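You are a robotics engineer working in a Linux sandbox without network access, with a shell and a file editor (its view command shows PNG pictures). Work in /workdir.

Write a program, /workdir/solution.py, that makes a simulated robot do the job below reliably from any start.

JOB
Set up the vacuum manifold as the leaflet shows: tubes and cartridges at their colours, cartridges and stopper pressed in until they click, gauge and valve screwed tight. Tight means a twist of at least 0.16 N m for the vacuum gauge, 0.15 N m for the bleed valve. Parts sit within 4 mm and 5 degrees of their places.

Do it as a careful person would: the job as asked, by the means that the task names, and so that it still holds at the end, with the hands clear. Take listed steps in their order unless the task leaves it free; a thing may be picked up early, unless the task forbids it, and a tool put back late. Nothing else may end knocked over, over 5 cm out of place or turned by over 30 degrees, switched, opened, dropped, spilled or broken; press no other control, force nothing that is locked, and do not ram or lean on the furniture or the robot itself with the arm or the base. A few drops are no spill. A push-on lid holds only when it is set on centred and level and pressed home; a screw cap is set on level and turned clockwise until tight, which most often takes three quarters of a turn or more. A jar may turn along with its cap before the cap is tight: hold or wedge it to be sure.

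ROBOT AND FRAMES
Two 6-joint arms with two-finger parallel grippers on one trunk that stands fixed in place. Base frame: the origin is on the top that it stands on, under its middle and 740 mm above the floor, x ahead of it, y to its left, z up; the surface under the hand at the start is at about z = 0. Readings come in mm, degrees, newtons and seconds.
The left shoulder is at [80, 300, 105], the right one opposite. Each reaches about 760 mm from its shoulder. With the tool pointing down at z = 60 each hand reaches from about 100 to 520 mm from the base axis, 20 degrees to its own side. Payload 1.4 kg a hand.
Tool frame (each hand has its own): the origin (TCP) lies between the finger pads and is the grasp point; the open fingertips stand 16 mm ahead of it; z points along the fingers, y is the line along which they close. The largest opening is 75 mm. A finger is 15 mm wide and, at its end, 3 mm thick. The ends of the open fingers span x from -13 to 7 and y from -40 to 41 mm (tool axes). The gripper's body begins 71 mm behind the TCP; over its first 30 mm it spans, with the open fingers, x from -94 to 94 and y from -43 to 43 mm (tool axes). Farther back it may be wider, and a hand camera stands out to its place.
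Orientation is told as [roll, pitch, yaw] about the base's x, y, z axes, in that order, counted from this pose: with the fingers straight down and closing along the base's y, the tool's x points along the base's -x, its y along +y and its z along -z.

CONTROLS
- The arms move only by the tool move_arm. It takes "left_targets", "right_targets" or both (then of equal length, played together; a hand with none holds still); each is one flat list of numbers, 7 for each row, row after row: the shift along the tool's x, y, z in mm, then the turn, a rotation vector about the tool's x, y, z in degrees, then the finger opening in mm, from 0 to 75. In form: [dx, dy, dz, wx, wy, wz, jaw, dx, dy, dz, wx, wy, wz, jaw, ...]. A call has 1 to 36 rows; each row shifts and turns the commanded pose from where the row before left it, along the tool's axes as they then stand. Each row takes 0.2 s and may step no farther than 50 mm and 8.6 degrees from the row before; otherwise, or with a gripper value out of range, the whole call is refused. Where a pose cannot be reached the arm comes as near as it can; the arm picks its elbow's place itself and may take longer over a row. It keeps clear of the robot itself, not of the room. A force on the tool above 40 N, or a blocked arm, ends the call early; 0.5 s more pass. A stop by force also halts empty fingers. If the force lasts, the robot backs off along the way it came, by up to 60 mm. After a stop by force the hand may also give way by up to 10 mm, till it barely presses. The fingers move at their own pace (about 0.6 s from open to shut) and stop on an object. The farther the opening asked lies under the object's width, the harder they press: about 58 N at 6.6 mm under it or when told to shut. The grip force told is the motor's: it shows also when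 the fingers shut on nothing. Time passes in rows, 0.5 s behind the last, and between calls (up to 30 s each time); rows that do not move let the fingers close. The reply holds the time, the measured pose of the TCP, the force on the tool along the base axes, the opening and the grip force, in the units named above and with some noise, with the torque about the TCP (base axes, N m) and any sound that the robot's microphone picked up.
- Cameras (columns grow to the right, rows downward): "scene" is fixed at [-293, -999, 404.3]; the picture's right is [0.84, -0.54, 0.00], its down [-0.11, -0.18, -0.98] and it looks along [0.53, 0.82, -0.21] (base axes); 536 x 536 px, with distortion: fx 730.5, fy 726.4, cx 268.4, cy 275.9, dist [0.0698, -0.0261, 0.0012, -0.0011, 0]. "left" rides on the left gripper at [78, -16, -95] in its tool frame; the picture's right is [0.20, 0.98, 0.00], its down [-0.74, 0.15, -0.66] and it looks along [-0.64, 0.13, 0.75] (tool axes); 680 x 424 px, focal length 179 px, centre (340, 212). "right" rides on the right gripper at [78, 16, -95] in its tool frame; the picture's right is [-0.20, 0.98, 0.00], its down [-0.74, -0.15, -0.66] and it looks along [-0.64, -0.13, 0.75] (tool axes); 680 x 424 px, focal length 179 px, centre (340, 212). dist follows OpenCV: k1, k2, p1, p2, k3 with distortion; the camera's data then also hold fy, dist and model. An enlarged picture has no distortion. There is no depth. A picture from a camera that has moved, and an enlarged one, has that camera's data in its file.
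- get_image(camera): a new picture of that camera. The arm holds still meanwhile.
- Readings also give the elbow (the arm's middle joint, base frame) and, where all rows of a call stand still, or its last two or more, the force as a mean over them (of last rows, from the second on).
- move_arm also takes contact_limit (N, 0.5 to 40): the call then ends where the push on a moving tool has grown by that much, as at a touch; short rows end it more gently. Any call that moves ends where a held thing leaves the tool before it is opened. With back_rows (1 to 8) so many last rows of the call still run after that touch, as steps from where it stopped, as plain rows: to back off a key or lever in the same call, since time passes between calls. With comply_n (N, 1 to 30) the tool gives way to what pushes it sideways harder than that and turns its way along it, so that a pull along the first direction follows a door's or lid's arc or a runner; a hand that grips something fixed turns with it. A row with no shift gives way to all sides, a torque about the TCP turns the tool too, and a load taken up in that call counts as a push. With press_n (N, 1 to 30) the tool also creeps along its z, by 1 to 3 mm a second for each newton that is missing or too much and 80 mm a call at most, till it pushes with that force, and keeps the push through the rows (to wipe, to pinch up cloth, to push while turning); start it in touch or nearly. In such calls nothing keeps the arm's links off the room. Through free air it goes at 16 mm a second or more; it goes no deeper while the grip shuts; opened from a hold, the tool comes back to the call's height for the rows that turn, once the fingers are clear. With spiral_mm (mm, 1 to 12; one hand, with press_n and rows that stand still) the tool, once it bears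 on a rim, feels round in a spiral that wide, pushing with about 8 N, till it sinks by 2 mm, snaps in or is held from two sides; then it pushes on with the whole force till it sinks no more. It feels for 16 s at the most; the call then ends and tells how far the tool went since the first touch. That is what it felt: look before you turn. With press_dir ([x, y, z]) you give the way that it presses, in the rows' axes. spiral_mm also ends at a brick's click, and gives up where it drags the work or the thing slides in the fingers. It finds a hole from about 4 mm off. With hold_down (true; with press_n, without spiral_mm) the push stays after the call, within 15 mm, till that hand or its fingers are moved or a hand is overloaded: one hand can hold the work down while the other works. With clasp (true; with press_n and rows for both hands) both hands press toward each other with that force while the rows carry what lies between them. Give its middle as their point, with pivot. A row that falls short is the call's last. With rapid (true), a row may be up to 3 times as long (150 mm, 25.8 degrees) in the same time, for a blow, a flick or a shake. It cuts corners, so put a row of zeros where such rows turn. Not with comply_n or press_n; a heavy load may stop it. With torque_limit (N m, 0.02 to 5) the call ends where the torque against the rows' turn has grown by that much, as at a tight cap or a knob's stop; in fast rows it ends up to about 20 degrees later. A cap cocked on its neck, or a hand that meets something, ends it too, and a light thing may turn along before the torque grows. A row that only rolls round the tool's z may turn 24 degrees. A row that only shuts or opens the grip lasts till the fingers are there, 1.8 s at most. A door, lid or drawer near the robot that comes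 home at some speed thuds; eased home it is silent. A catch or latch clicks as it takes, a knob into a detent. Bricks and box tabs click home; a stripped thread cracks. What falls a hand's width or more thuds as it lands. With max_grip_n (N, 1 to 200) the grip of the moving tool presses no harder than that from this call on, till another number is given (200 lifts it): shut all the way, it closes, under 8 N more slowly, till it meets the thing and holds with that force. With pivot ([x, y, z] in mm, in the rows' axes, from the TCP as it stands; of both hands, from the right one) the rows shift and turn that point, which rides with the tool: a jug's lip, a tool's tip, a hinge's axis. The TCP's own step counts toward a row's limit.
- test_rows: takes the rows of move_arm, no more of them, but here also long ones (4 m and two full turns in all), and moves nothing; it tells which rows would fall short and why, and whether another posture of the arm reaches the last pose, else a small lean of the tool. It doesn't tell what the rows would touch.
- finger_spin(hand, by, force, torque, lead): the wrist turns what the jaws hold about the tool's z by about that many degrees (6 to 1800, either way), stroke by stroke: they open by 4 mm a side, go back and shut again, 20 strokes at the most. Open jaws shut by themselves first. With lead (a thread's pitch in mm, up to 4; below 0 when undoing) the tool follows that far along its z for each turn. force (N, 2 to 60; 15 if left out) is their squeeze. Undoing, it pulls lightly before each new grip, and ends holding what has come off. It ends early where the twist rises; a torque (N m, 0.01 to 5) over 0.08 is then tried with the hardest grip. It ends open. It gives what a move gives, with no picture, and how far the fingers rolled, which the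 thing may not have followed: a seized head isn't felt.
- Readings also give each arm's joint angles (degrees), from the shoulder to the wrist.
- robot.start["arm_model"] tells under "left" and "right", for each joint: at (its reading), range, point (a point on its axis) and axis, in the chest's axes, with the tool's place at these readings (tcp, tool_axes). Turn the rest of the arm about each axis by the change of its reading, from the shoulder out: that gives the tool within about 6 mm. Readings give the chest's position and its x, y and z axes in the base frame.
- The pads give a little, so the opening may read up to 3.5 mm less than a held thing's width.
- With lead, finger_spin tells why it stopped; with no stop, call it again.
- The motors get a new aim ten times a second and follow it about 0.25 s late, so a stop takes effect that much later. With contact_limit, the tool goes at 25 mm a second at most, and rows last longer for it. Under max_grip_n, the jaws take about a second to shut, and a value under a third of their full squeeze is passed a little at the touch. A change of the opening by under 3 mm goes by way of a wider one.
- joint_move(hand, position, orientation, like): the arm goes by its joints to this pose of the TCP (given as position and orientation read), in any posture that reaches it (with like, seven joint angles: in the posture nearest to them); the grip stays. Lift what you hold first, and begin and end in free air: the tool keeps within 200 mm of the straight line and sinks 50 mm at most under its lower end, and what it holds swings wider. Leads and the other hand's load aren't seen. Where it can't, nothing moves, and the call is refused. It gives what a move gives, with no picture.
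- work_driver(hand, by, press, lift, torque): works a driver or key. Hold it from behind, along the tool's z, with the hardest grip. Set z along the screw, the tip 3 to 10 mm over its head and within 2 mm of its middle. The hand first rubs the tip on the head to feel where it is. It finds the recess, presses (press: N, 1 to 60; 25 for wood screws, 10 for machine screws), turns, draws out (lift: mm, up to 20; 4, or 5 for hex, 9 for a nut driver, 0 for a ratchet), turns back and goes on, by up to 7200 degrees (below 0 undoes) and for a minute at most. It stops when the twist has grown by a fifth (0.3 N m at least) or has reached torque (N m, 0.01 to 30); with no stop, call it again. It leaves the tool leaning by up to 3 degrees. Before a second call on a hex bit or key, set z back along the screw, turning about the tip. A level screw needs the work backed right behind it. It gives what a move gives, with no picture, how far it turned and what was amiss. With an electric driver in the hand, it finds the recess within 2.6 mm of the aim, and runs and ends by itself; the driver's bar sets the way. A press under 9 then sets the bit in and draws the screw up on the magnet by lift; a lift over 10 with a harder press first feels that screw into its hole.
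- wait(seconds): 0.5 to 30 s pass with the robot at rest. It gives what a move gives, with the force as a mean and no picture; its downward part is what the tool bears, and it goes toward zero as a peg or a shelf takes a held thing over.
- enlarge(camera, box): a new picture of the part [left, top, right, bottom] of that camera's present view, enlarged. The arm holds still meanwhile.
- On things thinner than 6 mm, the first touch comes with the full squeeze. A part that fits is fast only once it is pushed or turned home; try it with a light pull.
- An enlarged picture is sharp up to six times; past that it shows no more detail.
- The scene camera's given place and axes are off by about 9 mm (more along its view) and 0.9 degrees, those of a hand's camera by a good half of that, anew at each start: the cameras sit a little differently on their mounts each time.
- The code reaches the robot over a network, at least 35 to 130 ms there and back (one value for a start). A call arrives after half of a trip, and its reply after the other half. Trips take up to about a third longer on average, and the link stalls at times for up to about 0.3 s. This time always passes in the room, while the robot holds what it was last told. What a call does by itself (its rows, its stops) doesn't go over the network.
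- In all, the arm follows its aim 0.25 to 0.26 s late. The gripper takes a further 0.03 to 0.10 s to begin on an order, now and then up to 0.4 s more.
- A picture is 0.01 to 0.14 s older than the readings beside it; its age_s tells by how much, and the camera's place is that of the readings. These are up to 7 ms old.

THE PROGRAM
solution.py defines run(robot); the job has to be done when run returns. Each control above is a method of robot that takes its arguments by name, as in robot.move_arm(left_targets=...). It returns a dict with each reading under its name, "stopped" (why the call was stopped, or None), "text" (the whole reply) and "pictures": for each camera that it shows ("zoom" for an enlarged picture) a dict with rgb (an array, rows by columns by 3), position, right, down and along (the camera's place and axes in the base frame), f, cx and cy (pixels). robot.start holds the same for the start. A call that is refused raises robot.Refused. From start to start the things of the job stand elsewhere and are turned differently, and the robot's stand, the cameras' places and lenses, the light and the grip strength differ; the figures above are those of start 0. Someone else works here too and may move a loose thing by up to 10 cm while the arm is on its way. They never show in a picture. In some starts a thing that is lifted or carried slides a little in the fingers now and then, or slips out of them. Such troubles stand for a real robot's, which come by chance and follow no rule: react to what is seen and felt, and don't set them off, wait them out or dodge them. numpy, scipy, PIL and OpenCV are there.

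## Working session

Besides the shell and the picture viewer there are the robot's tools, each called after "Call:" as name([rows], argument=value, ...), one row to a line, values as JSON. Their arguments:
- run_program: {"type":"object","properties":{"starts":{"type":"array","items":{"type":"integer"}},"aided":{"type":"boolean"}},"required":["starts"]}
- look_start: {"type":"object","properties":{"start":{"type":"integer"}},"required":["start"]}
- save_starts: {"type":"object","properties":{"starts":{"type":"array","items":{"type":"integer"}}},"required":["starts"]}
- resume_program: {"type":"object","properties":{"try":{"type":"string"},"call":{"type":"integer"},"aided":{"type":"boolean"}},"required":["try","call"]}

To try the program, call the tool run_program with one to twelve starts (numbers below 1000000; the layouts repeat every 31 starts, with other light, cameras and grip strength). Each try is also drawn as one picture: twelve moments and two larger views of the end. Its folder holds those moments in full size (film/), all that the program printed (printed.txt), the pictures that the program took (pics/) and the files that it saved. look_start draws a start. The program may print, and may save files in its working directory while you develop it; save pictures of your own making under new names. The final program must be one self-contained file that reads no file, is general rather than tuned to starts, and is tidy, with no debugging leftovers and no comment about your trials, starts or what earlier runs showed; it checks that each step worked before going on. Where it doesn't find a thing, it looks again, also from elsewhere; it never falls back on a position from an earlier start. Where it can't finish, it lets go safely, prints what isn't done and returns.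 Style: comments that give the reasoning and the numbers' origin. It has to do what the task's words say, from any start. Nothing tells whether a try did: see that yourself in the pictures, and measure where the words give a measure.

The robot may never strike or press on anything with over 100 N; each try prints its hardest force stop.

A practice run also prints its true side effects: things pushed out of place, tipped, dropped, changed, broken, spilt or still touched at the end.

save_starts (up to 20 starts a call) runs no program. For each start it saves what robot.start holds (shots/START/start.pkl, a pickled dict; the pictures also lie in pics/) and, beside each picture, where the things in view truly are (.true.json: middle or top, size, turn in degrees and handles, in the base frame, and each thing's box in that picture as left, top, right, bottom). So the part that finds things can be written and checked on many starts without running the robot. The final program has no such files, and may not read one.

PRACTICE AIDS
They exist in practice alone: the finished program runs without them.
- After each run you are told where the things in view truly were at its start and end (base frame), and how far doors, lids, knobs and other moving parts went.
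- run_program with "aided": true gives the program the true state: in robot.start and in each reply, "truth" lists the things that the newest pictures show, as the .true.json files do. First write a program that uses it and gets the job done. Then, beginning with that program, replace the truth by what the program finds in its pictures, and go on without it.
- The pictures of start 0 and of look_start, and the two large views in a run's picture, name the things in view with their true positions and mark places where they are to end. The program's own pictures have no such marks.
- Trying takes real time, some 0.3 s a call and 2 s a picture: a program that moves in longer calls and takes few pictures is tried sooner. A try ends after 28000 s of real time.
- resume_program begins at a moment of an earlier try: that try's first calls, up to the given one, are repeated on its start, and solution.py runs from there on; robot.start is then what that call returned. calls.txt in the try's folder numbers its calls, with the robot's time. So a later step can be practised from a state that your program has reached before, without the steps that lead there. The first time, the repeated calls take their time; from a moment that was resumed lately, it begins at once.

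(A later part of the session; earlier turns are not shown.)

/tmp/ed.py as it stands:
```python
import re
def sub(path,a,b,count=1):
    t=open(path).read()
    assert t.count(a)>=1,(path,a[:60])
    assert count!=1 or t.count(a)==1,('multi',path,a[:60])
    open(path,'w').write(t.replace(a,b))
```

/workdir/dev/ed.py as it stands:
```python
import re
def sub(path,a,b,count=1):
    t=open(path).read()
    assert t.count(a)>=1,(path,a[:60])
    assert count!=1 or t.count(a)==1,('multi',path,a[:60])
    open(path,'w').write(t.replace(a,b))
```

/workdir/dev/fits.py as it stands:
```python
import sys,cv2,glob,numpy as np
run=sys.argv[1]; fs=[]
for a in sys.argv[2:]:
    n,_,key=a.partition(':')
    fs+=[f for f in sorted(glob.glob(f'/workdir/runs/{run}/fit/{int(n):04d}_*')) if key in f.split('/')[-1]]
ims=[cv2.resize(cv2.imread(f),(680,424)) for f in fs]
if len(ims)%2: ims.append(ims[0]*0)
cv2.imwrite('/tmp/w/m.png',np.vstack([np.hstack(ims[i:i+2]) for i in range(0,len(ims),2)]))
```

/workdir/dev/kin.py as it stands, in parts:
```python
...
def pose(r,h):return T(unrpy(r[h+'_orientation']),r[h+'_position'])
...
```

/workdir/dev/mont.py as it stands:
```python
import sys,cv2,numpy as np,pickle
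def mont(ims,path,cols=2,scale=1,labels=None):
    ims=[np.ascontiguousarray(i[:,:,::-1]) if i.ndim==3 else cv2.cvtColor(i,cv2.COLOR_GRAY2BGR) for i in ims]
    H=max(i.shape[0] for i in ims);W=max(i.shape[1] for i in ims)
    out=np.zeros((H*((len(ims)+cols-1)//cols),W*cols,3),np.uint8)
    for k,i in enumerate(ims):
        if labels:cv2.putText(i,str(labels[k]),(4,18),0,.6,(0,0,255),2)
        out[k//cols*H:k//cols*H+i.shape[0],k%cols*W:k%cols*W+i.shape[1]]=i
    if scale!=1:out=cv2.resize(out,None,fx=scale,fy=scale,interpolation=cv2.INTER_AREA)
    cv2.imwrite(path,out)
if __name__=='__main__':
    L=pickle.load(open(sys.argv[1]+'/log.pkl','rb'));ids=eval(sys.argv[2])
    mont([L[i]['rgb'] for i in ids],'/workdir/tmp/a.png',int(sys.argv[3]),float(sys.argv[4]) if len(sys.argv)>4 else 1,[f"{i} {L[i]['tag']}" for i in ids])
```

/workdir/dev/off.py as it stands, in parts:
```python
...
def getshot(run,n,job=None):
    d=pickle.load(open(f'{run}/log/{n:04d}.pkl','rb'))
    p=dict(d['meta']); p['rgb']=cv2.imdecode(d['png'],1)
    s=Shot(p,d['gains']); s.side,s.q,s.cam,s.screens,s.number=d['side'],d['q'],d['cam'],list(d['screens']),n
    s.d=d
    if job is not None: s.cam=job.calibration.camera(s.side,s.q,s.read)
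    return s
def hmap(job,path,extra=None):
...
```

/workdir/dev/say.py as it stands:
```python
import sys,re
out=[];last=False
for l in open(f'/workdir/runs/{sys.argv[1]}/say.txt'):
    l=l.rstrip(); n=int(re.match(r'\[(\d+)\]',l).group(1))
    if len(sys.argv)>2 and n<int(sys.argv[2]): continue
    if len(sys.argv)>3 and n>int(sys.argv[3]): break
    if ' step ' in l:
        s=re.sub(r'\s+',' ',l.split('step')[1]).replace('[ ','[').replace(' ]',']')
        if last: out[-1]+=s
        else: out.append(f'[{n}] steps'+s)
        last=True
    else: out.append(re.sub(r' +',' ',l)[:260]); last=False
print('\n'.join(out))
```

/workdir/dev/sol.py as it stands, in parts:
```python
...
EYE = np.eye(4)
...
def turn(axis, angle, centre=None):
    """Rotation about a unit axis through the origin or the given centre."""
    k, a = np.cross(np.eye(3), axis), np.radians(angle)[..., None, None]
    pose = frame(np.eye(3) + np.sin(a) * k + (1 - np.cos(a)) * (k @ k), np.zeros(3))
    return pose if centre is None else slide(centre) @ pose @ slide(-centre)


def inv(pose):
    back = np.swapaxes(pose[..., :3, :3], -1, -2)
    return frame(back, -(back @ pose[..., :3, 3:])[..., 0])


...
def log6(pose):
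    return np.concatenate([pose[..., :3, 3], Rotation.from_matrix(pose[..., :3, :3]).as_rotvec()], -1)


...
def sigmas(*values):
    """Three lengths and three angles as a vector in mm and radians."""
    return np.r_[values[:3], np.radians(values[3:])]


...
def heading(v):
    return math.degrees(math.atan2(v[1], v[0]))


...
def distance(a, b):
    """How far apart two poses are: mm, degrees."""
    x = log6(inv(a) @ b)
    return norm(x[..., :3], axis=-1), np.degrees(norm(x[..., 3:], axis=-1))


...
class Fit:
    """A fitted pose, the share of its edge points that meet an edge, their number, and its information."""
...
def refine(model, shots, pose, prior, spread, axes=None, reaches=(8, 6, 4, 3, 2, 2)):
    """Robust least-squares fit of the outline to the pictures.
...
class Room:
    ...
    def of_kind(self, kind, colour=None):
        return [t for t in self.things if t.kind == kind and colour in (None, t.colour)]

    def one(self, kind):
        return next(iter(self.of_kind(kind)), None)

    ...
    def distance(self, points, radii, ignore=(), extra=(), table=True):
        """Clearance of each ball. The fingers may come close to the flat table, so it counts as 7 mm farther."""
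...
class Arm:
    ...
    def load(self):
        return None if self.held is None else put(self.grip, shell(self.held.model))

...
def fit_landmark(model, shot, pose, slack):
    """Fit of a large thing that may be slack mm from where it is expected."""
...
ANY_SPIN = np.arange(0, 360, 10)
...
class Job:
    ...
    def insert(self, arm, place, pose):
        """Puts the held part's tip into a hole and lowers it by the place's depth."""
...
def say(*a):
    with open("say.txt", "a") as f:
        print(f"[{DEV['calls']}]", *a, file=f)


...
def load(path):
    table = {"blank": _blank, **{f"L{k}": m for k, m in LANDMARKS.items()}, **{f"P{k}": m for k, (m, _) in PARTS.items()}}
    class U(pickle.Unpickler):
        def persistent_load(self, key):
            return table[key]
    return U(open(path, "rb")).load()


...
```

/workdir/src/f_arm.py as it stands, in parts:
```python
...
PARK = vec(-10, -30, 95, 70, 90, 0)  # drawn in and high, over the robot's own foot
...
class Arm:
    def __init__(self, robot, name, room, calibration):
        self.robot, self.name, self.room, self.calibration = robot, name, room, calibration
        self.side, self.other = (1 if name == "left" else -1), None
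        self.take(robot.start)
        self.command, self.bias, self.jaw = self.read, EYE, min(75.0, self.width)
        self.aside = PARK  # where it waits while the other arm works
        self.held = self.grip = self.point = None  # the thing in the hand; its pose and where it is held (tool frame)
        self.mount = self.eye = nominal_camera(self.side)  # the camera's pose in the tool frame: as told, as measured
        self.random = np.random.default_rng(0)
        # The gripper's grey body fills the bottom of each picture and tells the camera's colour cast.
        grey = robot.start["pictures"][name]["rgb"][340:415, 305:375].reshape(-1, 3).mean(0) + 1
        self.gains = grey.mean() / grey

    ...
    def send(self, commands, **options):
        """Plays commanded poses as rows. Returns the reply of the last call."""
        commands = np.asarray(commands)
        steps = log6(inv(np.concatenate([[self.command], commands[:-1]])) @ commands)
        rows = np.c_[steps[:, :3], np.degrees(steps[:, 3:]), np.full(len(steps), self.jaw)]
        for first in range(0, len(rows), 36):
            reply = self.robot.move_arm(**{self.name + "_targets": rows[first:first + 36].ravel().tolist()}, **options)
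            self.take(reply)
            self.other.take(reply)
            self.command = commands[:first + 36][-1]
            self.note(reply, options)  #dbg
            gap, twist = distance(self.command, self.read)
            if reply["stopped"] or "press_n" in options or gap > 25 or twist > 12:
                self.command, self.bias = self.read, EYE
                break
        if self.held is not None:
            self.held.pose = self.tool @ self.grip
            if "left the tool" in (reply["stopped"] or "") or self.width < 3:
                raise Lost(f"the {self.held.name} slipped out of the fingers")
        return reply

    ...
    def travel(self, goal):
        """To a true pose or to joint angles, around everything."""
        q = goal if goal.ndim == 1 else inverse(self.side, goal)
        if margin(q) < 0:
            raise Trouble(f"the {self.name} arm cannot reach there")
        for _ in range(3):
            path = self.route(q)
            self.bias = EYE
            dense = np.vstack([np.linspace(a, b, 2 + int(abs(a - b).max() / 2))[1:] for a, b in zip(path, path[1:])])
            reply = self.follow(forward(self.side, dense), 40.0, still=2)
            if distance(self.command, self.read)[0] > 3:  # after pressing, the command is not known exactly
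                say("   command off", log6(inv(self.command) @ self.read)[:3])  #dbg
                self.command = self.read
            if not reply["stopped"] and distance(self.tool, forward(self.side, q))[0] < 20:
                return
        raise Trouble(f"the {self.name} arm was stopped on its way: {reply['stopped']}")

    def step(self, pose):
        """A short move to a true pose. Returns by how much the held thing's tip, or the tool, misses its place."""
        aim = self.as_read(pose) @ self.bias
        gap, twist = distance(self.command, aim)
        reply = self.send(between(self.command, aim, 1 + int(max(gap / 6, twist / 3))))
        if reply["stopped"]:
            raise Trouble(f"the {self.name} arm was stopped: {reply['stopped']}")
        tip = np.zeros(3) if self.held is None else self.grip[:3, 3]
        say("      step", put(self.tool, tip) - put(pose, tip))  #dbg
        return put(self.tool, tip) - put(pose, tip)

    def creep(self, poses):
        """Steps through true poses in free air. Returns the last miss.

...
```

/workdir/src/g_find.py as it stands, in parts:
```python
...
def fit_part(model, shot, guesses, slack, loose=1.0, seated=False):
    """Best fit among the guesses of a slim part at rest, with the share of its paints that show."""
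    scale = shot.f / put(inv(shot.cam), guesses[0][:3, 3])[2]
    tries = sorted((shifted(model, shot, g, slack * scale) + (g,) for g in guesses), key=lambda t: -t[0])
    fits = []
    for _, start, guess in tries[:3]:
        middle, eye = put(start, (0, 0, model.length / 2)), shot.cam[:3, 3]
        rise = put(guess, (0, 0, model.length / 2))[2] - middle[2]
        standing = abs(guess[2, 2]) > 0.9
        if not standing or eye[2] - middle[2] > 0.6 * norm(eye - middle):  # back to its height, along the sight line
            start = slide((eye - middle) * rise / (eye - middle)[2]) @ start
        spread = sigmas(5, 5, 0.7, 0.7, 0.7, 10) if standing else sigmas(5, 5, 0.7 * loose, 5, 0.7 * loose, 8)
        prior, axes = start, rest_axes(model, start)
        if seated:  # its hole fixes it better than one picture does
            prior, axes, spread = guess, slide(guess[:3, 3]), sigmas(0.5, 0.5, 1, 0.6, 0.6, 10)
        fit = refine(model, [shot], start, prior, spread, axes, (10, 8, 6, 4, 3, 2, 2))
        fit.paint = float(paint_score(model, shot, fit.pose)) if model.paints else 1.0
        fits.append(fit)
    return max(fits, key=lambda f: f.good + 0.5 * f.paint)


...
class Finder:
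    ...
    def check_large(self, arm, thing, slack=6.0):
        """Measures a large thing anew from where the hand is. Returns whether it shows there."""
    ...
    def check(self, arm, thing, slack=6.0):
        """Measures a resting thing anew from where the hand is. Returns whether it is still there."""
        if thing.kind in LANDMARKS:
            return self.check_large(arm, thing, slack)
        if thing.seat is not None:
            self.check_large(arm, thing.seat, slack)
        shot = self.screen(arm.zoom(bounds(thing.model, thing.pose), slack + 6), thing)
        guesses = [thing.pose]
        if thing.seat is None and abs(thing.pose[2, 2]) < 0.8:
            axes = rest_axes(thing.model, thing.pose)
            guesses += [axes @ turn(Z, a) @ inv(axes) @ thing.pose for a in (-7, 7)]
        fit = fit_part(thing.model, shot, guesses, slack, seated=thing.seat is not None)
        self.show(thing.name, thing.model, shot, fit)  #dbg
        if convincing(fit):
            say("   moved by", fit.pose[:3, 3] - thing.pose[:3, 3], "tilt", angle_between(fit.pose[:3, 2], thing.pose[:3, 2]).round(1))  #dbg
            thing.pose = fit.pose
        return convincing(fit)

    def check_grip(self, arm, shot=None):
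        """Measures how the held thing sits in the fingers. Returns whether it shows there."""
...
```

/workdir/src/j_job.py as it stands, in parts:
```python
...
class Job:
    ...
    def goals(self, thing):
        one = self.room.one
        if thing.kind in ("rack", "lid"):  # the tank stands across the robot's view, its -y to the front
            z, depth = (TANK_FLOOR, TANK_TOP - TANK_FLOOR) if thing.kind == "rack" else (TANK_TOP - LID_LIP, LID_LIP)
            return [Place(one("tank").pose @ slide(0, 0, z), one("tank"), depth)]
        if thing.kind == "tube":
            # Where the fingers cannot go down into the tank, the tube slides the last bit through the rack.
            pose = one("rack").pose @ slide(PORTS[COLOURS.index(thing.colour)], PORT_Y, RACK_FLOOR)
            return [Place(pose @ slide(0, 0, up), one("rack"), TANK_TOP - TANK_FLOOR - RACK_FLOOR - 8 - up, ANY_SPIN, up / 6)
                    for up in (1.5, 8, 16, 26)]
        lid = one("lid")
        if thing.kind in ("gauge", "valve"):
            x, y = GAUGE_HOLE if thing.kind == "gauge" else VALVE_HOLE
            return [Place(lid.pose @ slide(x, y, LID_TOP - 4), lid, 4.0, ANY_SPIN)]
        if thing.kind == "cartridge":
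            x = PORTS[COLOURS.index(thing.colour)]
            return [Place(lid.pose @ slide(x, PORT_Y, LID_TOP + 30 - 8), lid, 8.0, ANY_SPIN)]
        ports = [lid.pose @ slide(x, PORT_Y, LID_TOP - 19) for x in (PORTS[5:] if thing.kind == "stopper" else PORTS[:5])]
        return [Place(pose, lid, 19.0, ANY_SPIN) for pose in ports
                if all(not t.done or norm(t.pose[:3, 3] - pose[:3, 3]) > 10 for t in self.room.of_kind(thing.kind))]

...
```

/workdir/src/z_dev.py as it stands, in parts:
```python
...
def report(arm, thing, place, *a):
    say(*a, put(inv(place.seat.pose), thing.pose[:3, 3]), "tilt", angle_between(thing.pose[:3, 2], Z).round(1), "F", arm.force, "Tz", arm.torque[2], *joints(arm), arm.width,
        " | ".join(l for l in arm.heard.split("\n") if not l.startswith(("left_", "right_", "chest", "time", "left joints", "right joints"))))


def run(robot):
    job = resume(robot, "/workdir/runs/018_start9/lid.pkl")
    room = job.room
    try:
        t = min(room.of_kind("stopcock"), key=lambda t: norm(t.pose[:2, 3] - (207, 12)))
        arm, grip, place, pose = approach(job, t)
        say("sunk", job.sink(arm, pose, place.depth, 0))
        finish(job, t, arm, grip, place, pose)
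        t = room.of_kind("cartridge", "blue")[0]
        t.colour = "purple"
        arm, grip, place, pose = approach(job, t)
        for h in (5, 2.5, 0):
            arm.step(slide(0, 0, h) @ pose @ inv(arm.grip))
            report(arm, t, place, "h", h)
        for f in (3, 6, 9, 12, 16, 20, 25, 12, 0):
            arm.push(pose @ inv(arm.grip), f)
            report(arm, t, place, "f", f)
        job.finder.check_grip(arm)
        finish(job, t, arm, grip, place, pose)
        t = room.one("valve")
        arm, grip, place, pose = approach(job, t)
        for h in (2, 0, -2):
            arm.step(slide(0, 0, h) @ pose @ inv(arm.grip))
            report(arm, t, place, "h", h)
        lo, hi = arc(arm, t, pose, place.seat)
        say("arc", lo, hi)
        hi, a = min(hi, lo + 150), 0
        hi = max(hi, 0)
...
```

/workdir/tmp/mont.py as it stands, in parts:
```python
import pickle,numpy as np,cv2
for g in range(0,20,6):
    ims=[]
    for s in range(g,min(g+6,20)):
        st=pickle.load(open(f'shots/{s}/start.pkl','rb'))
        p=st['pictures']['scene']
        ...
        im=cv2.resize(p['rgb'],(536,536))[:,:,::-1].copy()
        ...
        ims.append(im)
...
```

Call:
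resume_program(try="018_start9", call=182)

```text
start 9: the program ran to its end; ended at 398 s after 69 calls; force stops 0; side effects: none; picture: runs/019_start9/film.png
truly, at the start (base frame, mm): collection rack middle [210.0, 521.0, 53.0], turned -90.0 degrees; manifold lid middle [478.0, 547.0, 22.0], turned -167.0 degrees; red collection tube middle [494.0, -68.0, 54.0], turned -94.0 degrees; stopcock middle [209.0, 344.0, 6.0], turned 81.0 degrees; yellow collection tube middle [488.0, -156.0, 54.0], turned -94.0 degrees; stopcock middle [461.0, 176.0, 6.0], turned 134.0 degrees; green collection tube middle [501.0, 19.0, 54.0], turned -94.0 degrees; stopcock middle [111.0, -189.0, 6.0], turned -151.0 degrees; blue collection tube middle [491.0, -112.0, 54.0], turned -94.0 degrees; stopcock middle [176.0, 24.0, 6.0], turned -121.0 degrees; purple collection tube middle [497.0, -25.0, 54.0], turned -94.0 degrees; stopcock middle [448.0, 123.0, 6.0], turned -135.0 degrees; red cartridge middle [443.0, -109.0, 42.0], turned 86.0 degrees; yellow cartridge middle [420.0, 23.0, 9.0], turned -3.0 degrees; green cartridge middle [366.0, -239.0, 9.0], turned 39.0 degrees; blue cartridge middle [450.0, -21.0, 42.0], turned 86.0 degrees
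truly, at the end (base frame, mm): collection rack middle [210.0, 521.0, 53.0], turned -90.0 degrees; manifold lid middle [327.0, 211.0, 138.0], turned -90.0 degrees; red collection tube middle [494.0, -68.0, 54.0], turned -94.0 degrees; stopcock middle [209.0, 344.0, 6.0], turned 81.0 degrees; yellow collection tube middle [488.0, -156.0, 54.0], turned -94.0 degrees; stopcock middle [461.0, 176.0, 6.0], turned 134.0 degrees; green collection tube middle [501.0, 19.0, 54.0], turned -94.0 degrees; stopcock middle [111.0, -189.0, 6.0], turned -151.0 degrees; blue collection tube middle [491.0, -112.0, 54.0], turned -94.0 degrees; stopcock middle [308.0, 160.0, 140.0], turned 45.0 degrees; purple collection tube middle [497.0, -25.0, 54.0], turned -94.0 degrees; stopcock middle [499.0, 141.0, 6.0], turned 107.0 degrees; red cartridge middle [443.0, -109.0, 42.0], turned 86.0 degrees; yellow cartridge middle [420.0, 23.0, 9.0], turned -3.0 degrees; green cartridge middle [366.0, -239.0, 9.0], turned 39.0 degrees; blue cartridge middle [404.0, 104.0, 9.0], turned 19.0 degrees
TROUBLE the valve is not where it was
CHECKPOINT end call 251 cpu 8 {'move_arm': (51, 172, 292), 'enlarge': (18, 23, 0)}
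```

```bash
cd /workdir; python3 dev/say.py 019_start9
```

```text
[182] plan stopcock 2.1 hops 1 left slant -50 w 22
[183] command off [-3.1 1.4 0.2]
[184] fit 101 stopcock g0.89 n166 p0.93 [206.6 12.9 5.4]
[184] moved by [-0.1 1.3 -0.5] tilt 0.4
[185] steps [0.9 0.2 0.3] [0.3 -0.1 -0.] [-0.1 0.4 -0.3] [0.8 0.7 0.3] [-0.3 0.2 0.1]
[190] closed 21.3 of 22 grip 60.1
[192] fit 102 held stopcock g0.83 n118 p0.00 [207.1 10.7 19.2]
[192] grip changed [-1.3 0.1 -0.1] [-0.1 -0. -0.3] tip [ 0.9 -0.3 1. ] sd [0.15, 0.18, 0.59]
[194] fit 103 held stopcock g0.77 n118 p0.00 [317.8 161. 146.3]
[194] grip changed [ 0. -0.1 0.4] [0. 0.4 0.2] tip [ 0.4 0.3 -0.2] sd [0.18, 0.23, 0.62]
[195] fit 104 lid g0.98 n446 p0.00 [335.8 212.5 113.6]
[195] residual 2.7
[195] seat seen True
[196] steps [0.5 2.3 1.1] [-0.3 0.9 0.8]
[198] fit 105 held stopcock g0.79 n118 p0.00 [317. 160.7 140. ]
[198] grip changed [-0. 0. -0.1] [ 0. -0.1 -0. ] tip [-0.1 -0.1 0. ] sd [0.14, 0.17, 0.53]
[198] fit 105 aim lid g0.97 n186 p0.00 [336.2 210.2 113.5]
[198] aim changed [-0.4 -0.6 -0.7]
[199] steps [0.3 0.6 -0.3] [-0.5 -0.9 -0.4] [-0.4 0. -1.] [-0.3 0.5 0.3] [-0. 0.9 0.4] [0.1 0.7 0.9] [0.1 0.4 0.8]
[205] sunk True
[208] fit 106 lid g0.93 n483 p0.00 [336. 210.7 113.7]
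[208] residual 2.0
[209] fit 107 stopcock g0.84 n139 p0.57 [316.6 159.7 112.8]
[209] moved by [-0.2 0.4 0.4] tilt 0.0
[209] seen True [ 51.2 -19.7 -1.3]
[209] plan blue cartridge 0.9 hops 1 left slant 37.5 w 20.8
[210] command off [ 1.8 3. -1.4]
[211] fit 108 stand g0.87 n521 p0.00 [480.6 -66.8 -0.2]
[211] residual 1.9
[212] fit 109 blue cartridge g0.92 n233 p1.00 [460.5 -21.5 2.2]
[212] moved by [-0.3 1.9 -3.5] tilt 2.1
[213] steps [-0. -1.3 -1.1] [-0.5 0.6 2.] [-0.4 0.4 0.2] [0.4 -1. 0.5] [-0.7 0.1 -0.7]
[218] closed 19.7 of 20.8 grip 29.2
[220] fit 110 held blue cartridge g0.83 n273 p0.00 [462.2 -24.6 45.5]
[220] grip changed [ 0.9 0.2 -0.9] [ 1.2 0.4 -2.1] tip [-3.2 -0.7 0.2] sd [0.25, 0.08, 0.13]
[222] fit 111 held blue cartridge g0.88 n273 p0.00 [317.8 159. 174.1]
[222] grip changed [ 0.4 -0. -0.1] [-0. 1. 0.] tip [-1.2 1.1 -0.2] sd [0.17, 0.09, 0.1]
[223] fit 112 lid g0.88 n280 p0.00 [336.3 211. 114.5]
[223] residual 2.3
[223] seat seen True
[224] steps [0. -0.5 -2.] [-0.3 -0.9 -0.2]
[226] fit 113 held blue cartridge g0.79 n271 p0.00 [318.4 157.7 169. ]
[226] grip changed [-0.5 0.1 0.4] [ 0. -1. -0.1] tip [ 1.4 -1.3 -0. ] sd [0.27, 0.12, 0.14]
[226] fit 113 aim lid g0.78 n127 p0.00 [336.5 210. 114.4]
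[226] aim changed [ 0. -1. 0.3]
[227] steps [2.1 -1.1 0.8] [-0.5 0.3 -0.6] [-0.4 0.6 0.8] [1.9 -0.4 1.2]
[230] h 5 [ 52.5 -17. 46.5] tilt 0.6 F [ 1.9 -1.2 5.4] Tz 0.04 dq [-0.5, -0.2, 0.5, -0.9, -0.8, -0.1] tau [0.01, -1.03, -1.97, -0.93, -0.03, 0.01] 19.7
[231] steps [3.1 -2.1 3.3]
[231] h 2.5 [ 54.2 -15.7 46.1] tilt 1.0 F [1.2 0.3 5.9] Tz 0.03 dq [-0.4, -0.2, 0.1, -1.0, -0.8, -0.1] tau [-0.27, -1.37, -2.02, -0.73, 0.11, -0.03] 19.7
[232] steps [4.5 -3.2 4.2]
[232] h 0 [ 55.3 -14.3 44.5] tilt 1.5 F [0.9 0.3 8.4] Tz -0.01 dq [-0.3, -0.4, 0.3, -1.6, -0.8, -0.1] tau [-0.19, -2.07, -2.84, -0.94, 0.07, -0.07] 19.7
[233] f 3 [ 53.6 -15.4 38.9] tilt 0.5 F [ 0.6 0.3 10.5] Tz -0.02 dq [-0.4, -0.5, 0.2, -3.2, -0.8, -0.0] tau [-0.14, -2.68, -3.52, -1.08, -0.01, -0.05] 19.7 heard: snap
[234] f 6 [ 56.4 -12.8 36.2] tilt 0.6 F [ 0.9 0.2 14.4] Tz -0.04 dq [0.0, 0.0, 0.0, 0.0, 0.0, 0.0] tau [-0.14, -3.79, -4.95, -1.6, -0.01, -0.11] 19.7
[235] f 9 [ 55.9 -11.2 29.1] tilt 0.2 F [ 2.8 -1.4 24.8] Tz 0.03 dq [0.0, 0.0, 0.0, 0.0, 0.0, 0.0] tau [-0.06, -6.63, -9.06, -3.39, -0.19, -0.08] 19.6
[236] f 12 [ -1.3 -118.5 -7. ] tilt 24.6 F [ 0. -0.1 9. ] Tz -0.05 dq [0.0, 0.0, 0.0, 0.0, 0.0, 0.0] tau [0.07, -2.2, -2.73, -0.54, -0.2, -0.06] 16.5
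[237] f 16 [ 4.7 -107.4 -7.3] tilt 22.8 F [-7.7 3.2 0.5] Tz -0.09 dq [0.0, 0.0, 0.0, 0.0, 0.0, 0.0] tau [0.27, -1.04, 1.08, 1.73, -0.12, -0.02] 16.5 heard: pop
[238] f 20 [ 8.4 -104.7 -10.6] tilt 22.6 F [-13.2 3.4 7.2] Tz -0.12 dq [0.1, -0.1, -0.3, 3.6, -0.8, 0.2] tau [0.85, -3.05, 0.02, 2.58, -0.59, 0.07] 16.5
[239] f 25 [ 2.2 -117.7 -17.2] tilt 26.2 F [-9.9 3.2 9.7] Tz -0.17 dq [0.1, -0.3, -0.3, 2.4, -1.3, 0.1] tau [0.58, -3.33, -1.14, 1.77, -0.52, -0.06] 16.4
[240] f 12 [ 37. -32.3 8.6] tilt 7.0 F [ 3.2 -0.7 1.9] Tz 0.02 dq [0.2, -0.2, 0.4, -5.2, 1.3, 0.0] tau [-0.25, -0.07, -1.0, -0.76, 0.14, -0.04] 16.4
[241] f 0 [58.4 2.4 45.7] tilt 4.4 F [-0.2 -0.7 -2.4] Tz 0.0 dq [0.2, -0.3, 1.0, -5.0, 1.1, -0.3] tau [0.21, 0.75, 0.88, 0.31, -0.08, 0.02] 16.4
[242] fit 114 held blue cartridge g0.26 n229 p0.00 [340. 151.3 161. ]
[245] fit 115 lid g0.99 n112 p0.00 [338.5 210.6 114.5]
[246] fit 116 blue cartridge g0.19 n280 p0.20 [316.8 158.7 151.8]
[246] seen False [ 52.1 -18.9 40.3]
[246] plan valve 1.0 hops 1 right slant 62 w 25.8
[247] command off [ 12.9 -14. 11.9]
[249] command off [ 3.1 0.6 -2.5]
[250] fit 117 block g0.72 n287 p0.00 [291.1 -72.7 5.4]
[251] fit 118 valve g0.53 n190 p0.94 [ 314. -116.8 16.5]
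```

```bash
cd /workdir; python3 dev/fits.py 019_start9 109 111 113:held 114 117 118
```

```text
(no output)
```

View /tmp/w/m.png

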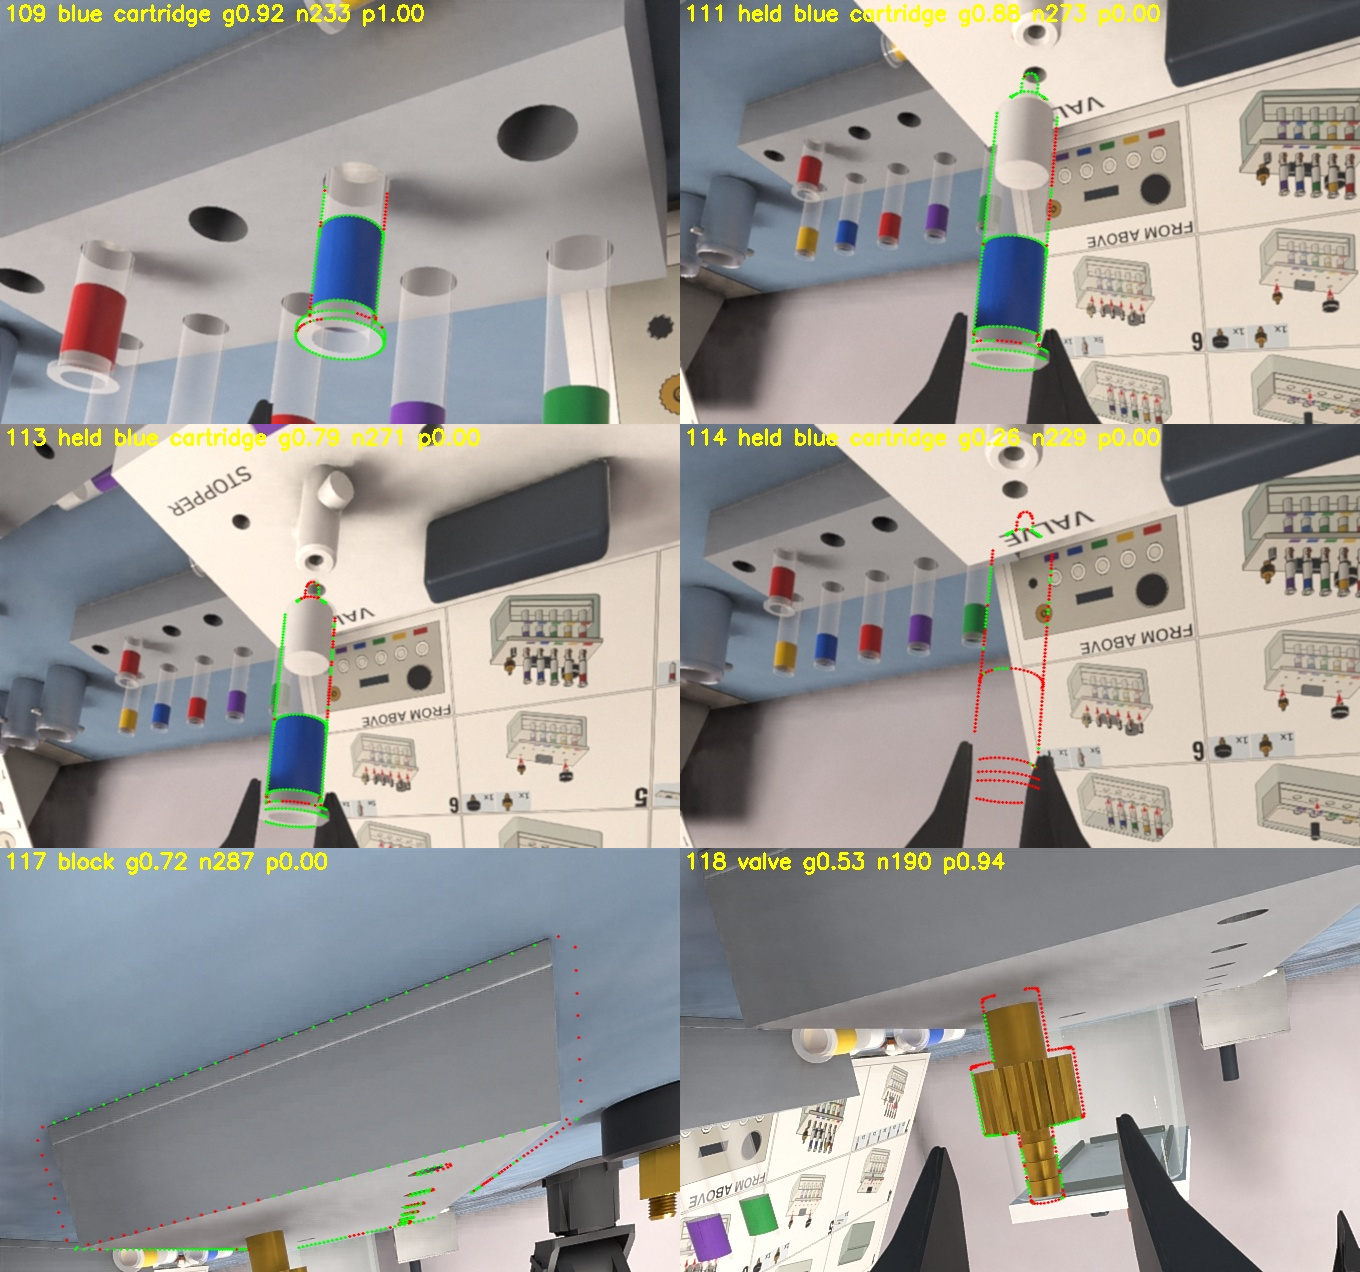

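```bash
cd /workdir; python3 - <<'E'
import sys; sys.path.insert(0,'/workdir/dev')
from off import *
import os,time
job=load('runs/019_start9/end.pkl')[0]
s=getshot('runs/019_start9',117); os.chdir('/tmp/w')
b=job.room.one('block')
print(b.pose[:3,3], s.cam[:3,3])
for slack in (0,6,12,20):
    t=time.time(); f=fit_landmark(b.model,s,b.pose,slack); print(slack,f.good,f.count,f.pose[:3,3],np.degrees(log6(inv(b.pose)@f.pose)[3:]),time.time()-t)
for r in ((8,6,4,3,2,2),(24,16,12,8,6,4,3,2,2),(40,28,20,14,10,7,5,3,2,2)):
    f=refine(b.model,[s],b.pose,b.pose,sigmas(5,5,5,1,1,1),reaches=r); print(r,f.good,f.count,f.pose[:3,3],np.degrees(log6(inv(b.pose)@f.pose)[3:]))
job.finder.show('a',b.model,s,Fit(b.pose)); job.finder.show('b',b.model,s,f)
im=np.hstack([cv2.imread(f'fit/0117_{k}.jpg') for k in 'ab']); cv2.imwrite('m.png',im)
print([ (x[0],x[3]) for x in job.calibration.sightings])
E
```

```text
[287.7 -69.6   0.9] [ 271.5 -277.6   43.1]
0 0.27217125382262997 327 [285.9 -71.    1.2] [-0.3 -0.3  0.1] 0.017233848571777344
6 0.7388535031847133 314 [291.4 -71.8   5.3] [-0.1  0.1  0.7] 0.05661177635192871
12 0.45396825396825397 315 [295.7 -73.2   7.9] [ 0.2 -0.4 -1.4] 0.049555301666259766
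20 0.47335423197492166 319 [301.2 -76.8   7.8] [-0.8 -0.2 -4.1] 0.05457901954650879
(8, 6, 4, 3, 2, 2) 0.26993865030674846 326 [285.6 -69.9   1.1] [-0.2 -0.2  0.1]
(24, 16, 12, 8, 6, 4, 3, 2, 2) 0.446875 320 [286.7 -73.6   0.9] [ 0.3 -2.2 -0.3]
(40, 28, 20, 14, 10, 7, 5, 3, 2, 2) 0.4577922077922078 308 [291.8 -73.9   2.3] [-0.2 -1.7  0.7]
[(1, 0), (1, 1), (-1, 0), (-1, 1), (1, 2), (1, 3), (-1, 0), (-1, 0), (1, 2), (1, 0), (1, 1), (1, 3), (-1, 0), (-1, 1), (1, 2), (1, 3), (1, 2), (1, 0), (1, 2), (1, 0), (1, 1), (1, 4), (1, 4), (1, 4), (1, 2), (1, 5), (1, 5), (1, 6), (1, 6), (1, 6), (1, 0), (1, 6)]
```

View /tmp/w/m.png

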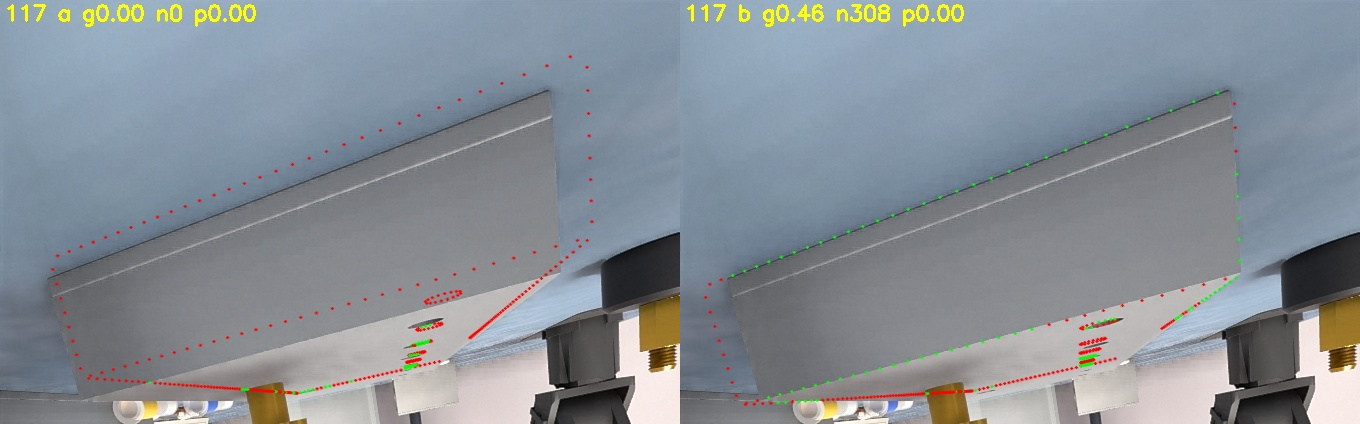

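```bash
cd /workdir; python3 - <<'E'
import sys; sys.path.insert(0,'/workdir/dev')
from off import *
ims=[]
for r in ('017_start9','017_start15'):
    job=load(f'runs/{r}/found.pkl')[0]
    hmap(job,'/tmp/w/h.png'); im=cv2.imread('/tmp/w/h.png'); ims.append(im[100:,100:1200])
cv2.imwrite('/tmp/w/m.png',np.vstack(ims))
E
python3 dev/dry.py 017_start15 017_start0
```

```text
/workdir/runs/017_start15 [np.float64(-75.0), np.float64(-75.0)]
FAIL lid [388.7 908.   -1. ] [0.0, 0.0, 1.0]
       ('left', np.float64(-30.0), 0, -99, [25.0, 40.0, 39.0], 18.3)
       ('left', np.float64(-30.0), 0, -99, [17.0, 40.0, 32.0], 18.3)
       ('left', np.float64(-30.0), 0, -99, [25.0, 40.0, 39.0], 18.3)
0.6s None lid left 22.5 [389. 908.  -1.] -> [279. 558. 114.]
FAIL stopcock [557.  248.5   5. ] [0.24, 0.97, -0.01]
       ('left', -105, 0, 3, [7.0, 40.0, 21.0], 0.2)
       ('left', -117, 0, 5, [7.0, 40.0, 21.0], 0.2)
       ('left', 127, 180, 2, [7.0, 39.0, 21.0], 0.2)
1.1s None stopcock left 68 [557. 248.   5.] -> [260. 609. 113.]
FAIL stopcock [155.1 400.6   6.5] [0.94, 0.34, -0.0]
       ('left', -105, -25, 2, [-5.0, 19.0, -2.0], -5.5)
       ('left', -105, -16, -4, [-6.0, 9.0, -4.0], -3.0)
       ('left', 127, 155, 24, [-6.0, 17.0, -2.0], -5.5)
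1.3s None stopcock left 68 [155. 401.   7.] -> [260. 575. 113.]
FAIL stopcock [145.3 285.8   6.9] [-0.28, 0.96, -0.02]
       ('left', 62, 188, 14, [-1.0, 12.0, -1.0], -1.0)
       ('left', -105, 8, 14, [-1.0, 7.0, -1.0], -0.8)
       ('left', 68, 188, 14, [-2.0, 8.0, -2.0], -1.0)
0.8s None stopcock left 68 [145. 286.   7.] -> [260. 541. 113.]
FAIL stopper [193.3 188.3   7.4] [0.31, -0.95, -0.0]
       ('right', -50, 25, 53, [-8.0, 10.0, -0.0], -3.9)
       ('right', -50, 16, 61, [-8.0, 3.0, -1.0], -2.1)
       ('right', -50, 8, 58, [-8.0, -0.0, -3.0], -0.2)
0.5s None stopper left 68 [193. 188.   7.] -> [259. 473. 113.]
FAIL red cartridge [307.8 259.    7. ] [0.11, -0.99, 0.04]
       ('left', 68, 196, 29, [-3.0, 12.0, -1.0], -2.1)
       ('left', 75, 196, 34, [-3.0, 13.0, -3.0], -2.1)
       ('left', 75, 205, 41, [-3.0, 13.0, -3.0], -3.9)
0.6s None red cartridge left 37.5 [308. 259.   7.] -> [261. 643. 154.]
FAIL yellow cartridge [294.6 341.6   6.6] [0.5, 0.87, 0.03]
       ('left', 127, 172, 25, [-0.0, 10.0, 2.0], -1.0)
       ('left', 127, 180, 31, [-0.0, 14.0, 1.0], 1.1)
       ('left', -105, 8, 2, [-2.0, 5.0, 0.0], -1.0)
0.9s None yellow cartridge left -60 [295. 342.   7.] -> [260. 609. 154.]
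FAIL blue cartridge [282.9 315.6   7. ] [0.04, 1.0, 0.02]
       ('left', 92, 188, 22, [-7.0, -0.0, -7.0], -1.0)
       ('left', 103, 188, 23, [-7.0, 16.0, -7.0], -1.0)
       ('left', 138, 196, 7, [-7.0, 5.0, -5.0], -2.7)
0.8s None blue cartridge left -60 [283. 316.   7.] -> [260. 541. 154.]
/workdir/runs/017_start0 [np.float64(-75.0), np.float64(-75.0)]
0.9s 7.0 rack left 10 [263. 386.  -1.] -> [104. 562.   0.]
FAIL stopcock [482.9 107.5   5. ] [0.19, 0.98, -0.0]
       ('left', -105, 0, -1, [-1.0, -1.0, -1.0], 0.3)
       ('left', -92, -8, 24, [5.0, 17.0, 11.0], -2.2)
       ('left', 103, 172, 16, [5.0, 11.0, 5.0], -2.2)
1.1s None stopcock left 30.0 [483. 107.   5.] -> [311. 248. 113.]
0.8s 7.8 stopcock left 83 [170. 123.   6.] -> [313. 112. 113.]
0.7s 9.4 stopcock right -70 [ 584. -252.    5.] -> [ 224. -324.    6.]
FAIL stopper [ 351.8 -486.     7.2] [-0.97, -0.22, -0.0]
       ('right', 62, 180, 6, [-3.0, -3.0, -3.0], 1.6)
       ('right', 62, 172, 7, [-3.0, -3.0, -3.0], -0.4)
       ('right', 62, 164, 8, [-3.0, -3.0, -3.0], -2.2)
0.7s None stopper right 62 [ 352. -486.    7.] -> [314.  78. 113.]
FAIL yellow cartridge [525.9  27.4   5.1] [-0.94, 0.33, 0.06]
       ('left', -70, -25, 5, [-6.0, 3.0, -6.0], -4.7)
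       ('left', -60, -25, 35, [-8.0, -0.0, -8.0], -4.8)
       ('right', 83, 155, 0, [-10.0, -4.0, -10.0], -4.6)
0.9s None yellow cartridge left 37.5 [526.  27.   5.] -> [312. 214. 154.]
0.8s 8.2 green cartridge right -50 [ 419. -315.    6.] -> [235. 304.   7.]
```

View /tmp/w/m.png

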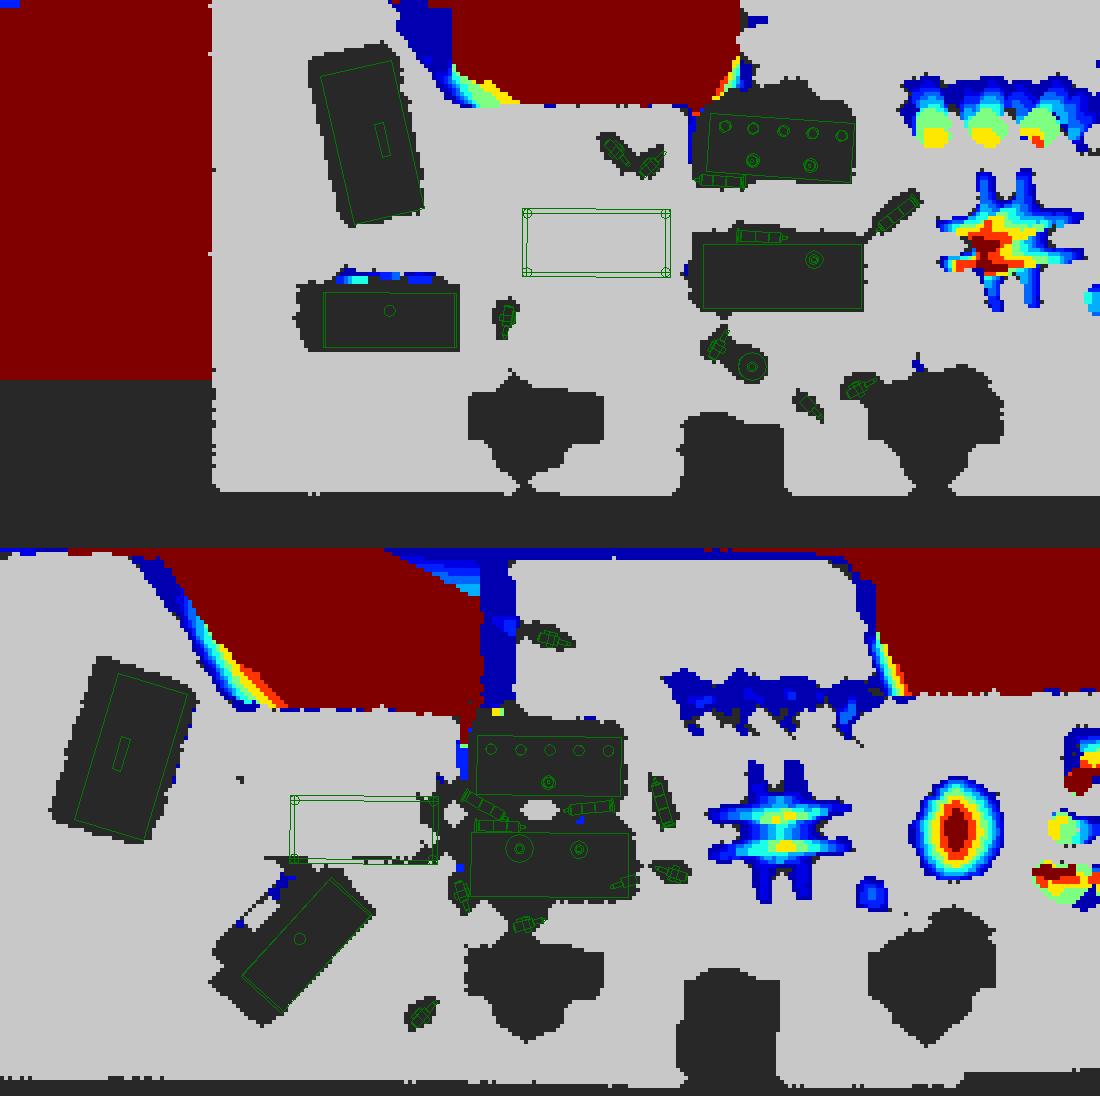

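```bash
cd /workdir; python3 - <<'E'
import sys; sys.path.insert(0,'dev')
from ed import sub
sub('src/g_find.py','''        if thing.seat is not None:
            self.check_large(arm, thing.seat, slack)
''','''        seated = thing.seat is not None and self.check_large(arm, thing.seat, slack)
''')
sub('src/g_find.py','fit = fit_part(thing.model, shot, guesses, slack, seated=thing.seat is not None)','fit = fit_part(thing.model, shot, guesses, slack, 2.0, seated)')
sub('src/g_find.py','spread = sigmas(5, 5, 0.7, 0.7, 0.7, 10) if standing','spread = sigmas(5, 5, 0.7 * loose, 0.7, 0.7, 10) if standing')
sub('src/f_arm.py','''            if distance(self.command, self.read)[0] > 3:  # after pressing, the command is not known exactly
                say("   command off", log6(inv(self.command) @ self.read)[:3])  #dbg
                self.command = self.read
''','''            if self.adrift and not reply["stopped"]:  # in free air the reading shows the command again
                say("   command off", log6(inv(self.command) @ self.read)[:3])  #dbg
                self.command, self.adrift = self.read, False
''')
sub('src/f_arm.py','''            gap, twist = distance(self.command, self.read)
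            if reply["stopped"] or "press_n" in options or gap > 25 or twist > 12:
                self.command, self.bias = self.read, EYE
                break
''','''            if reply["stopped"]:
                self.command, self.bias, self.adrift = self.read, EYE, True
                break
''')
sub('src/f_arm.py','''        self.aside = PARK ''','''        self.adrift = False  # after a stop, the commanded pose is known only roughly
        self.aside = PARK ''')
sub('src/j_job.py','lid, 4.0, ANY_SPIN)]','lid, 4.0, ANY_SPIN, steepest=40)]')
t=open('src/z_dev.py').read()
a=t.index('        t = min(room.of_kind("stopcock")'); b=t.index('        t = room.one("valve")')
t=t[:a]+'        for a in job.arms: a.adrift = True\n'+t[b:]
t=t.replace('''                if reply["stopped"]:
                    job.finder.check_grip(arm)
                    return
''','''                if reply["stopped"]:
                    job.finder.check_grip(arm)
                    base = arm.command
                    for k in (0, 1, 2, 3, 4, 5, 6, 8, 10, 12):
                        arm.send([turn(Z, -k, t.pose[:3, 3]) @ base] * 3)
                        report(arm, t, place, "k", k, heading((t.pose @ inv(pose))[:3, 0]))
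                    return
''')
open('src/z_dev.py','w').write(t)
E
python3 dev/build.py run
```

```text
(no output)
```

Call:
resume_program(try="018_start9", call=182)

```text
start 9: the program ran to its end; ended at 338 s after 30 calls; force stops 0; side effects: none; picture: runs/020_start9/film.png
truly, at the start (base frame, mm): collection rack middle [210.0, 521.0, 53.0], turned -90.0 degrees; manifold lid middle [478.0, 547.0, 22.0], turned -167.0 degrees; red collection tube middle [494.0, -68.0, 54.0], turned -94.0 degrees; stopcock middle [209.0, 344.0, 6.0], turned 81.0 degrees; yellow collection tube middle [488.0, -156.0, 54.0], turned -94.0 degrees; stopcock middle [461.0, 176.0, 6.0], turned 134.0 degrees; green collection tube middle [501.0, 19.0, 54.0], turned -94.0 degrees; stopcock middle [111.0, -189.0, 6.0], turned -151.0 degrees; blue collection tube middle [491.0, -112.0, 54.0], turned -94.0 degrees; stopcock middle [176.0, 24.0, 6.0], turned -121.0 degrees; purple collection tube middle [497.0, -25.0, 54.0], turned -94.0 degrees; stopcock middle [448.0, 123.0, 6.0], turned -135.0 degrees; red cartridge middle [443.0, -109.0, 42.0], turned 86.0 degrees; yellow cartridge middle [420.0, 23.0, 9.0], turned -3.0 degrees; green cartridge middle [366.0, -239.0, 9.0], turned 39.0 degrees; blue cartridge middle [450.0, -21.0, 42.0], turned 86.0 degrees
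truly, at the end (base frame, mm): collection rack middle [210.0, 521.0, 53.0], turned -90.0 degrees; manifold lid middle [326.0, 211.0, 138.0], turned -90.0 degrees; red collection tube middle [494.0, -68.0, 54.0], turned -94.0 degrees; stopcock middle [209.0, 344.0, 6.0], turned 81.0 degrees; yellow collection tube middle [488.0, -156.0, 54.0], turned -94.0 degrees; stopcock middle [461.0, 176.0, 6.0], turned 134.0 degrees; green collection tube middle [501.0, 19.0, 54.0], turned -94.0 degrees; stopcock middle [97.0, -186.0, 6.0], turned 173.0 degrees; blue collection tube middle [491.0, -112.0, 54.0], turned -94.0 degrees; stopcock middle [176.0, 24.0, 6.0], turned -121.0 degrees; purple collection tube middle [497.0, -25.0, 54.0], turned -94.0 degrees; stopcock middle [448.0, 123.0, 6.0], turned -135.0 degrees; red cartridge middle [443.0, -109.0, 42.0], turned 86.0 degrees; yellow cartridge middle [420.0, 23.0, 9.0], turned -3.0 degrees; green cartridge middle [121.0, -207.0, 9.0], turned -1.0 degrees; blue cartridge middle [450.0, -21.0, 42.0], turned 86.0 degrees
TROUBLE the valve slipped out of the fingers
CHECKPOINT end call 212 cpu 2 {'move_arm': (23, 62, 99), 'enlarge': (7, 10, 0)}
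```

```bash
cd /workdir; python3 dev/say.py 020_start9
```

```text
[182] plan valve 0.6 hops 1 left slant 22.5 w 25.8
[183] command off [-0.3 4.1 -4.4]
[184] fit 101 block g0.99 n190 p0.00 [286.2 -70.3 -0. ]
[184] residual 2.8
[185] fit 102 valve g0.86 n146 p1.00 [ 311.3 -116.1 11.2]
[185] moved by [-1. 0.3 -3.3] tilt 0.5
[186] steps [0.3 0.6 0.] [0.2 -0.2 -0.2] [0.3 0.3 -0.3] [-0.7 -0.8 -0.1] [0.3 -0.1 1.]
[191] closed 24.5 of 25.8 grip 60.0
[193] fit 103 held valve g0.98 n131 p0.00 [ 311.2 -119.1 29.6]
[193] grip changed [-2. 1. 1.5] [ 0.5 -1.3 -0.5] tip [ 1.2 -3.1 -0.7] sd [0.29, 0.14, 0.23]
[195] fit 104 held valve g0.99 n131 p0.00 [361.7 132.9 143.7]
[195] grip changed [-0.8 0.2 1.6] [-0.1 -0.5 0.1] tip [ 1.5 -0.6 -1.2] sd [0.27, 0.09, 0.21]
[196] fit 105 lid g0.97 n325 p0.00 [336.8 211.3 114.4]
[196] residual 1.9
[196] seat seen True
[197] steps [0.3 -0.5 -1.7] [0.2 0.5 -0.2]
[199] fit 106 held valve g1.00 n131 p0.00 [361. 135.1 139.1]
[199] grip changed [-0.2 0.1 0.1] [-0.1 0. 0. ] tip [ 0.2 0.1 -0. ] sd [0.26, 0.1, 0.2]
[199] fit 106 aim lid g0.89 n80 p0.00 [336.6 211. 114.6]
[199] aim changed [0.2 0.2 0.4]
[200] steps [-0.2 0.2 -0.7] [0.4 -0.3 -0.2] [-0.2 0.5 -1.2] [-0.1 0.2 0.1]
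[203] h 2 [76. 24.1 16.5] tilt 0.1 F [ 4. -2.2 2.6] Tz -0.02 dq [-0.1, 0.6, -0.1, 0.2, -0.2, -0.9] tau [0.02, -0.41, -1.53, -1.08, -0.01, -0.02] 24.5
[204] steps [0. -0.3 0.6]
[204] h 0 [76.5 24.3 15. ] tilt 0.1 F [ 3.3 -2.3 2. ] Tz -0.02 dq [-0.0, 0.7, -0.3, 0.3, -0.2, -0.9] tau [0.16, -0.29, -1.28, -0.95, -0.07, -0.0] 24.5
[205] steps [0.4 -0.3 0.4]
[205] h -2 [76.5 24.7 12.8] tilt 0.1 F [ 5.2 -2.6 3.3] Tz -0.05 dq [-0.1, 0.8, -0.3, 0.2, -0.2, -0.9] tau [-0.02, -0.6, -2.02, -1.43, 0.05, -0.07] 24.5
[205] arc -50 50
[206] a -50.0 [81. 23.6 11.5] tilt 1.9 F [-4.3 0.3 6.7] Tz 0.14 dq [0.0, 0.2, -1.0, -0.5, -1.6, 0.6] tau [0.46, -2.45, -1.05, 0.79, -0.37, 0.29] 24.9
[210] fit 107 valve g0.09 n194 p0.00 [360.8 134.6 126.3]
```

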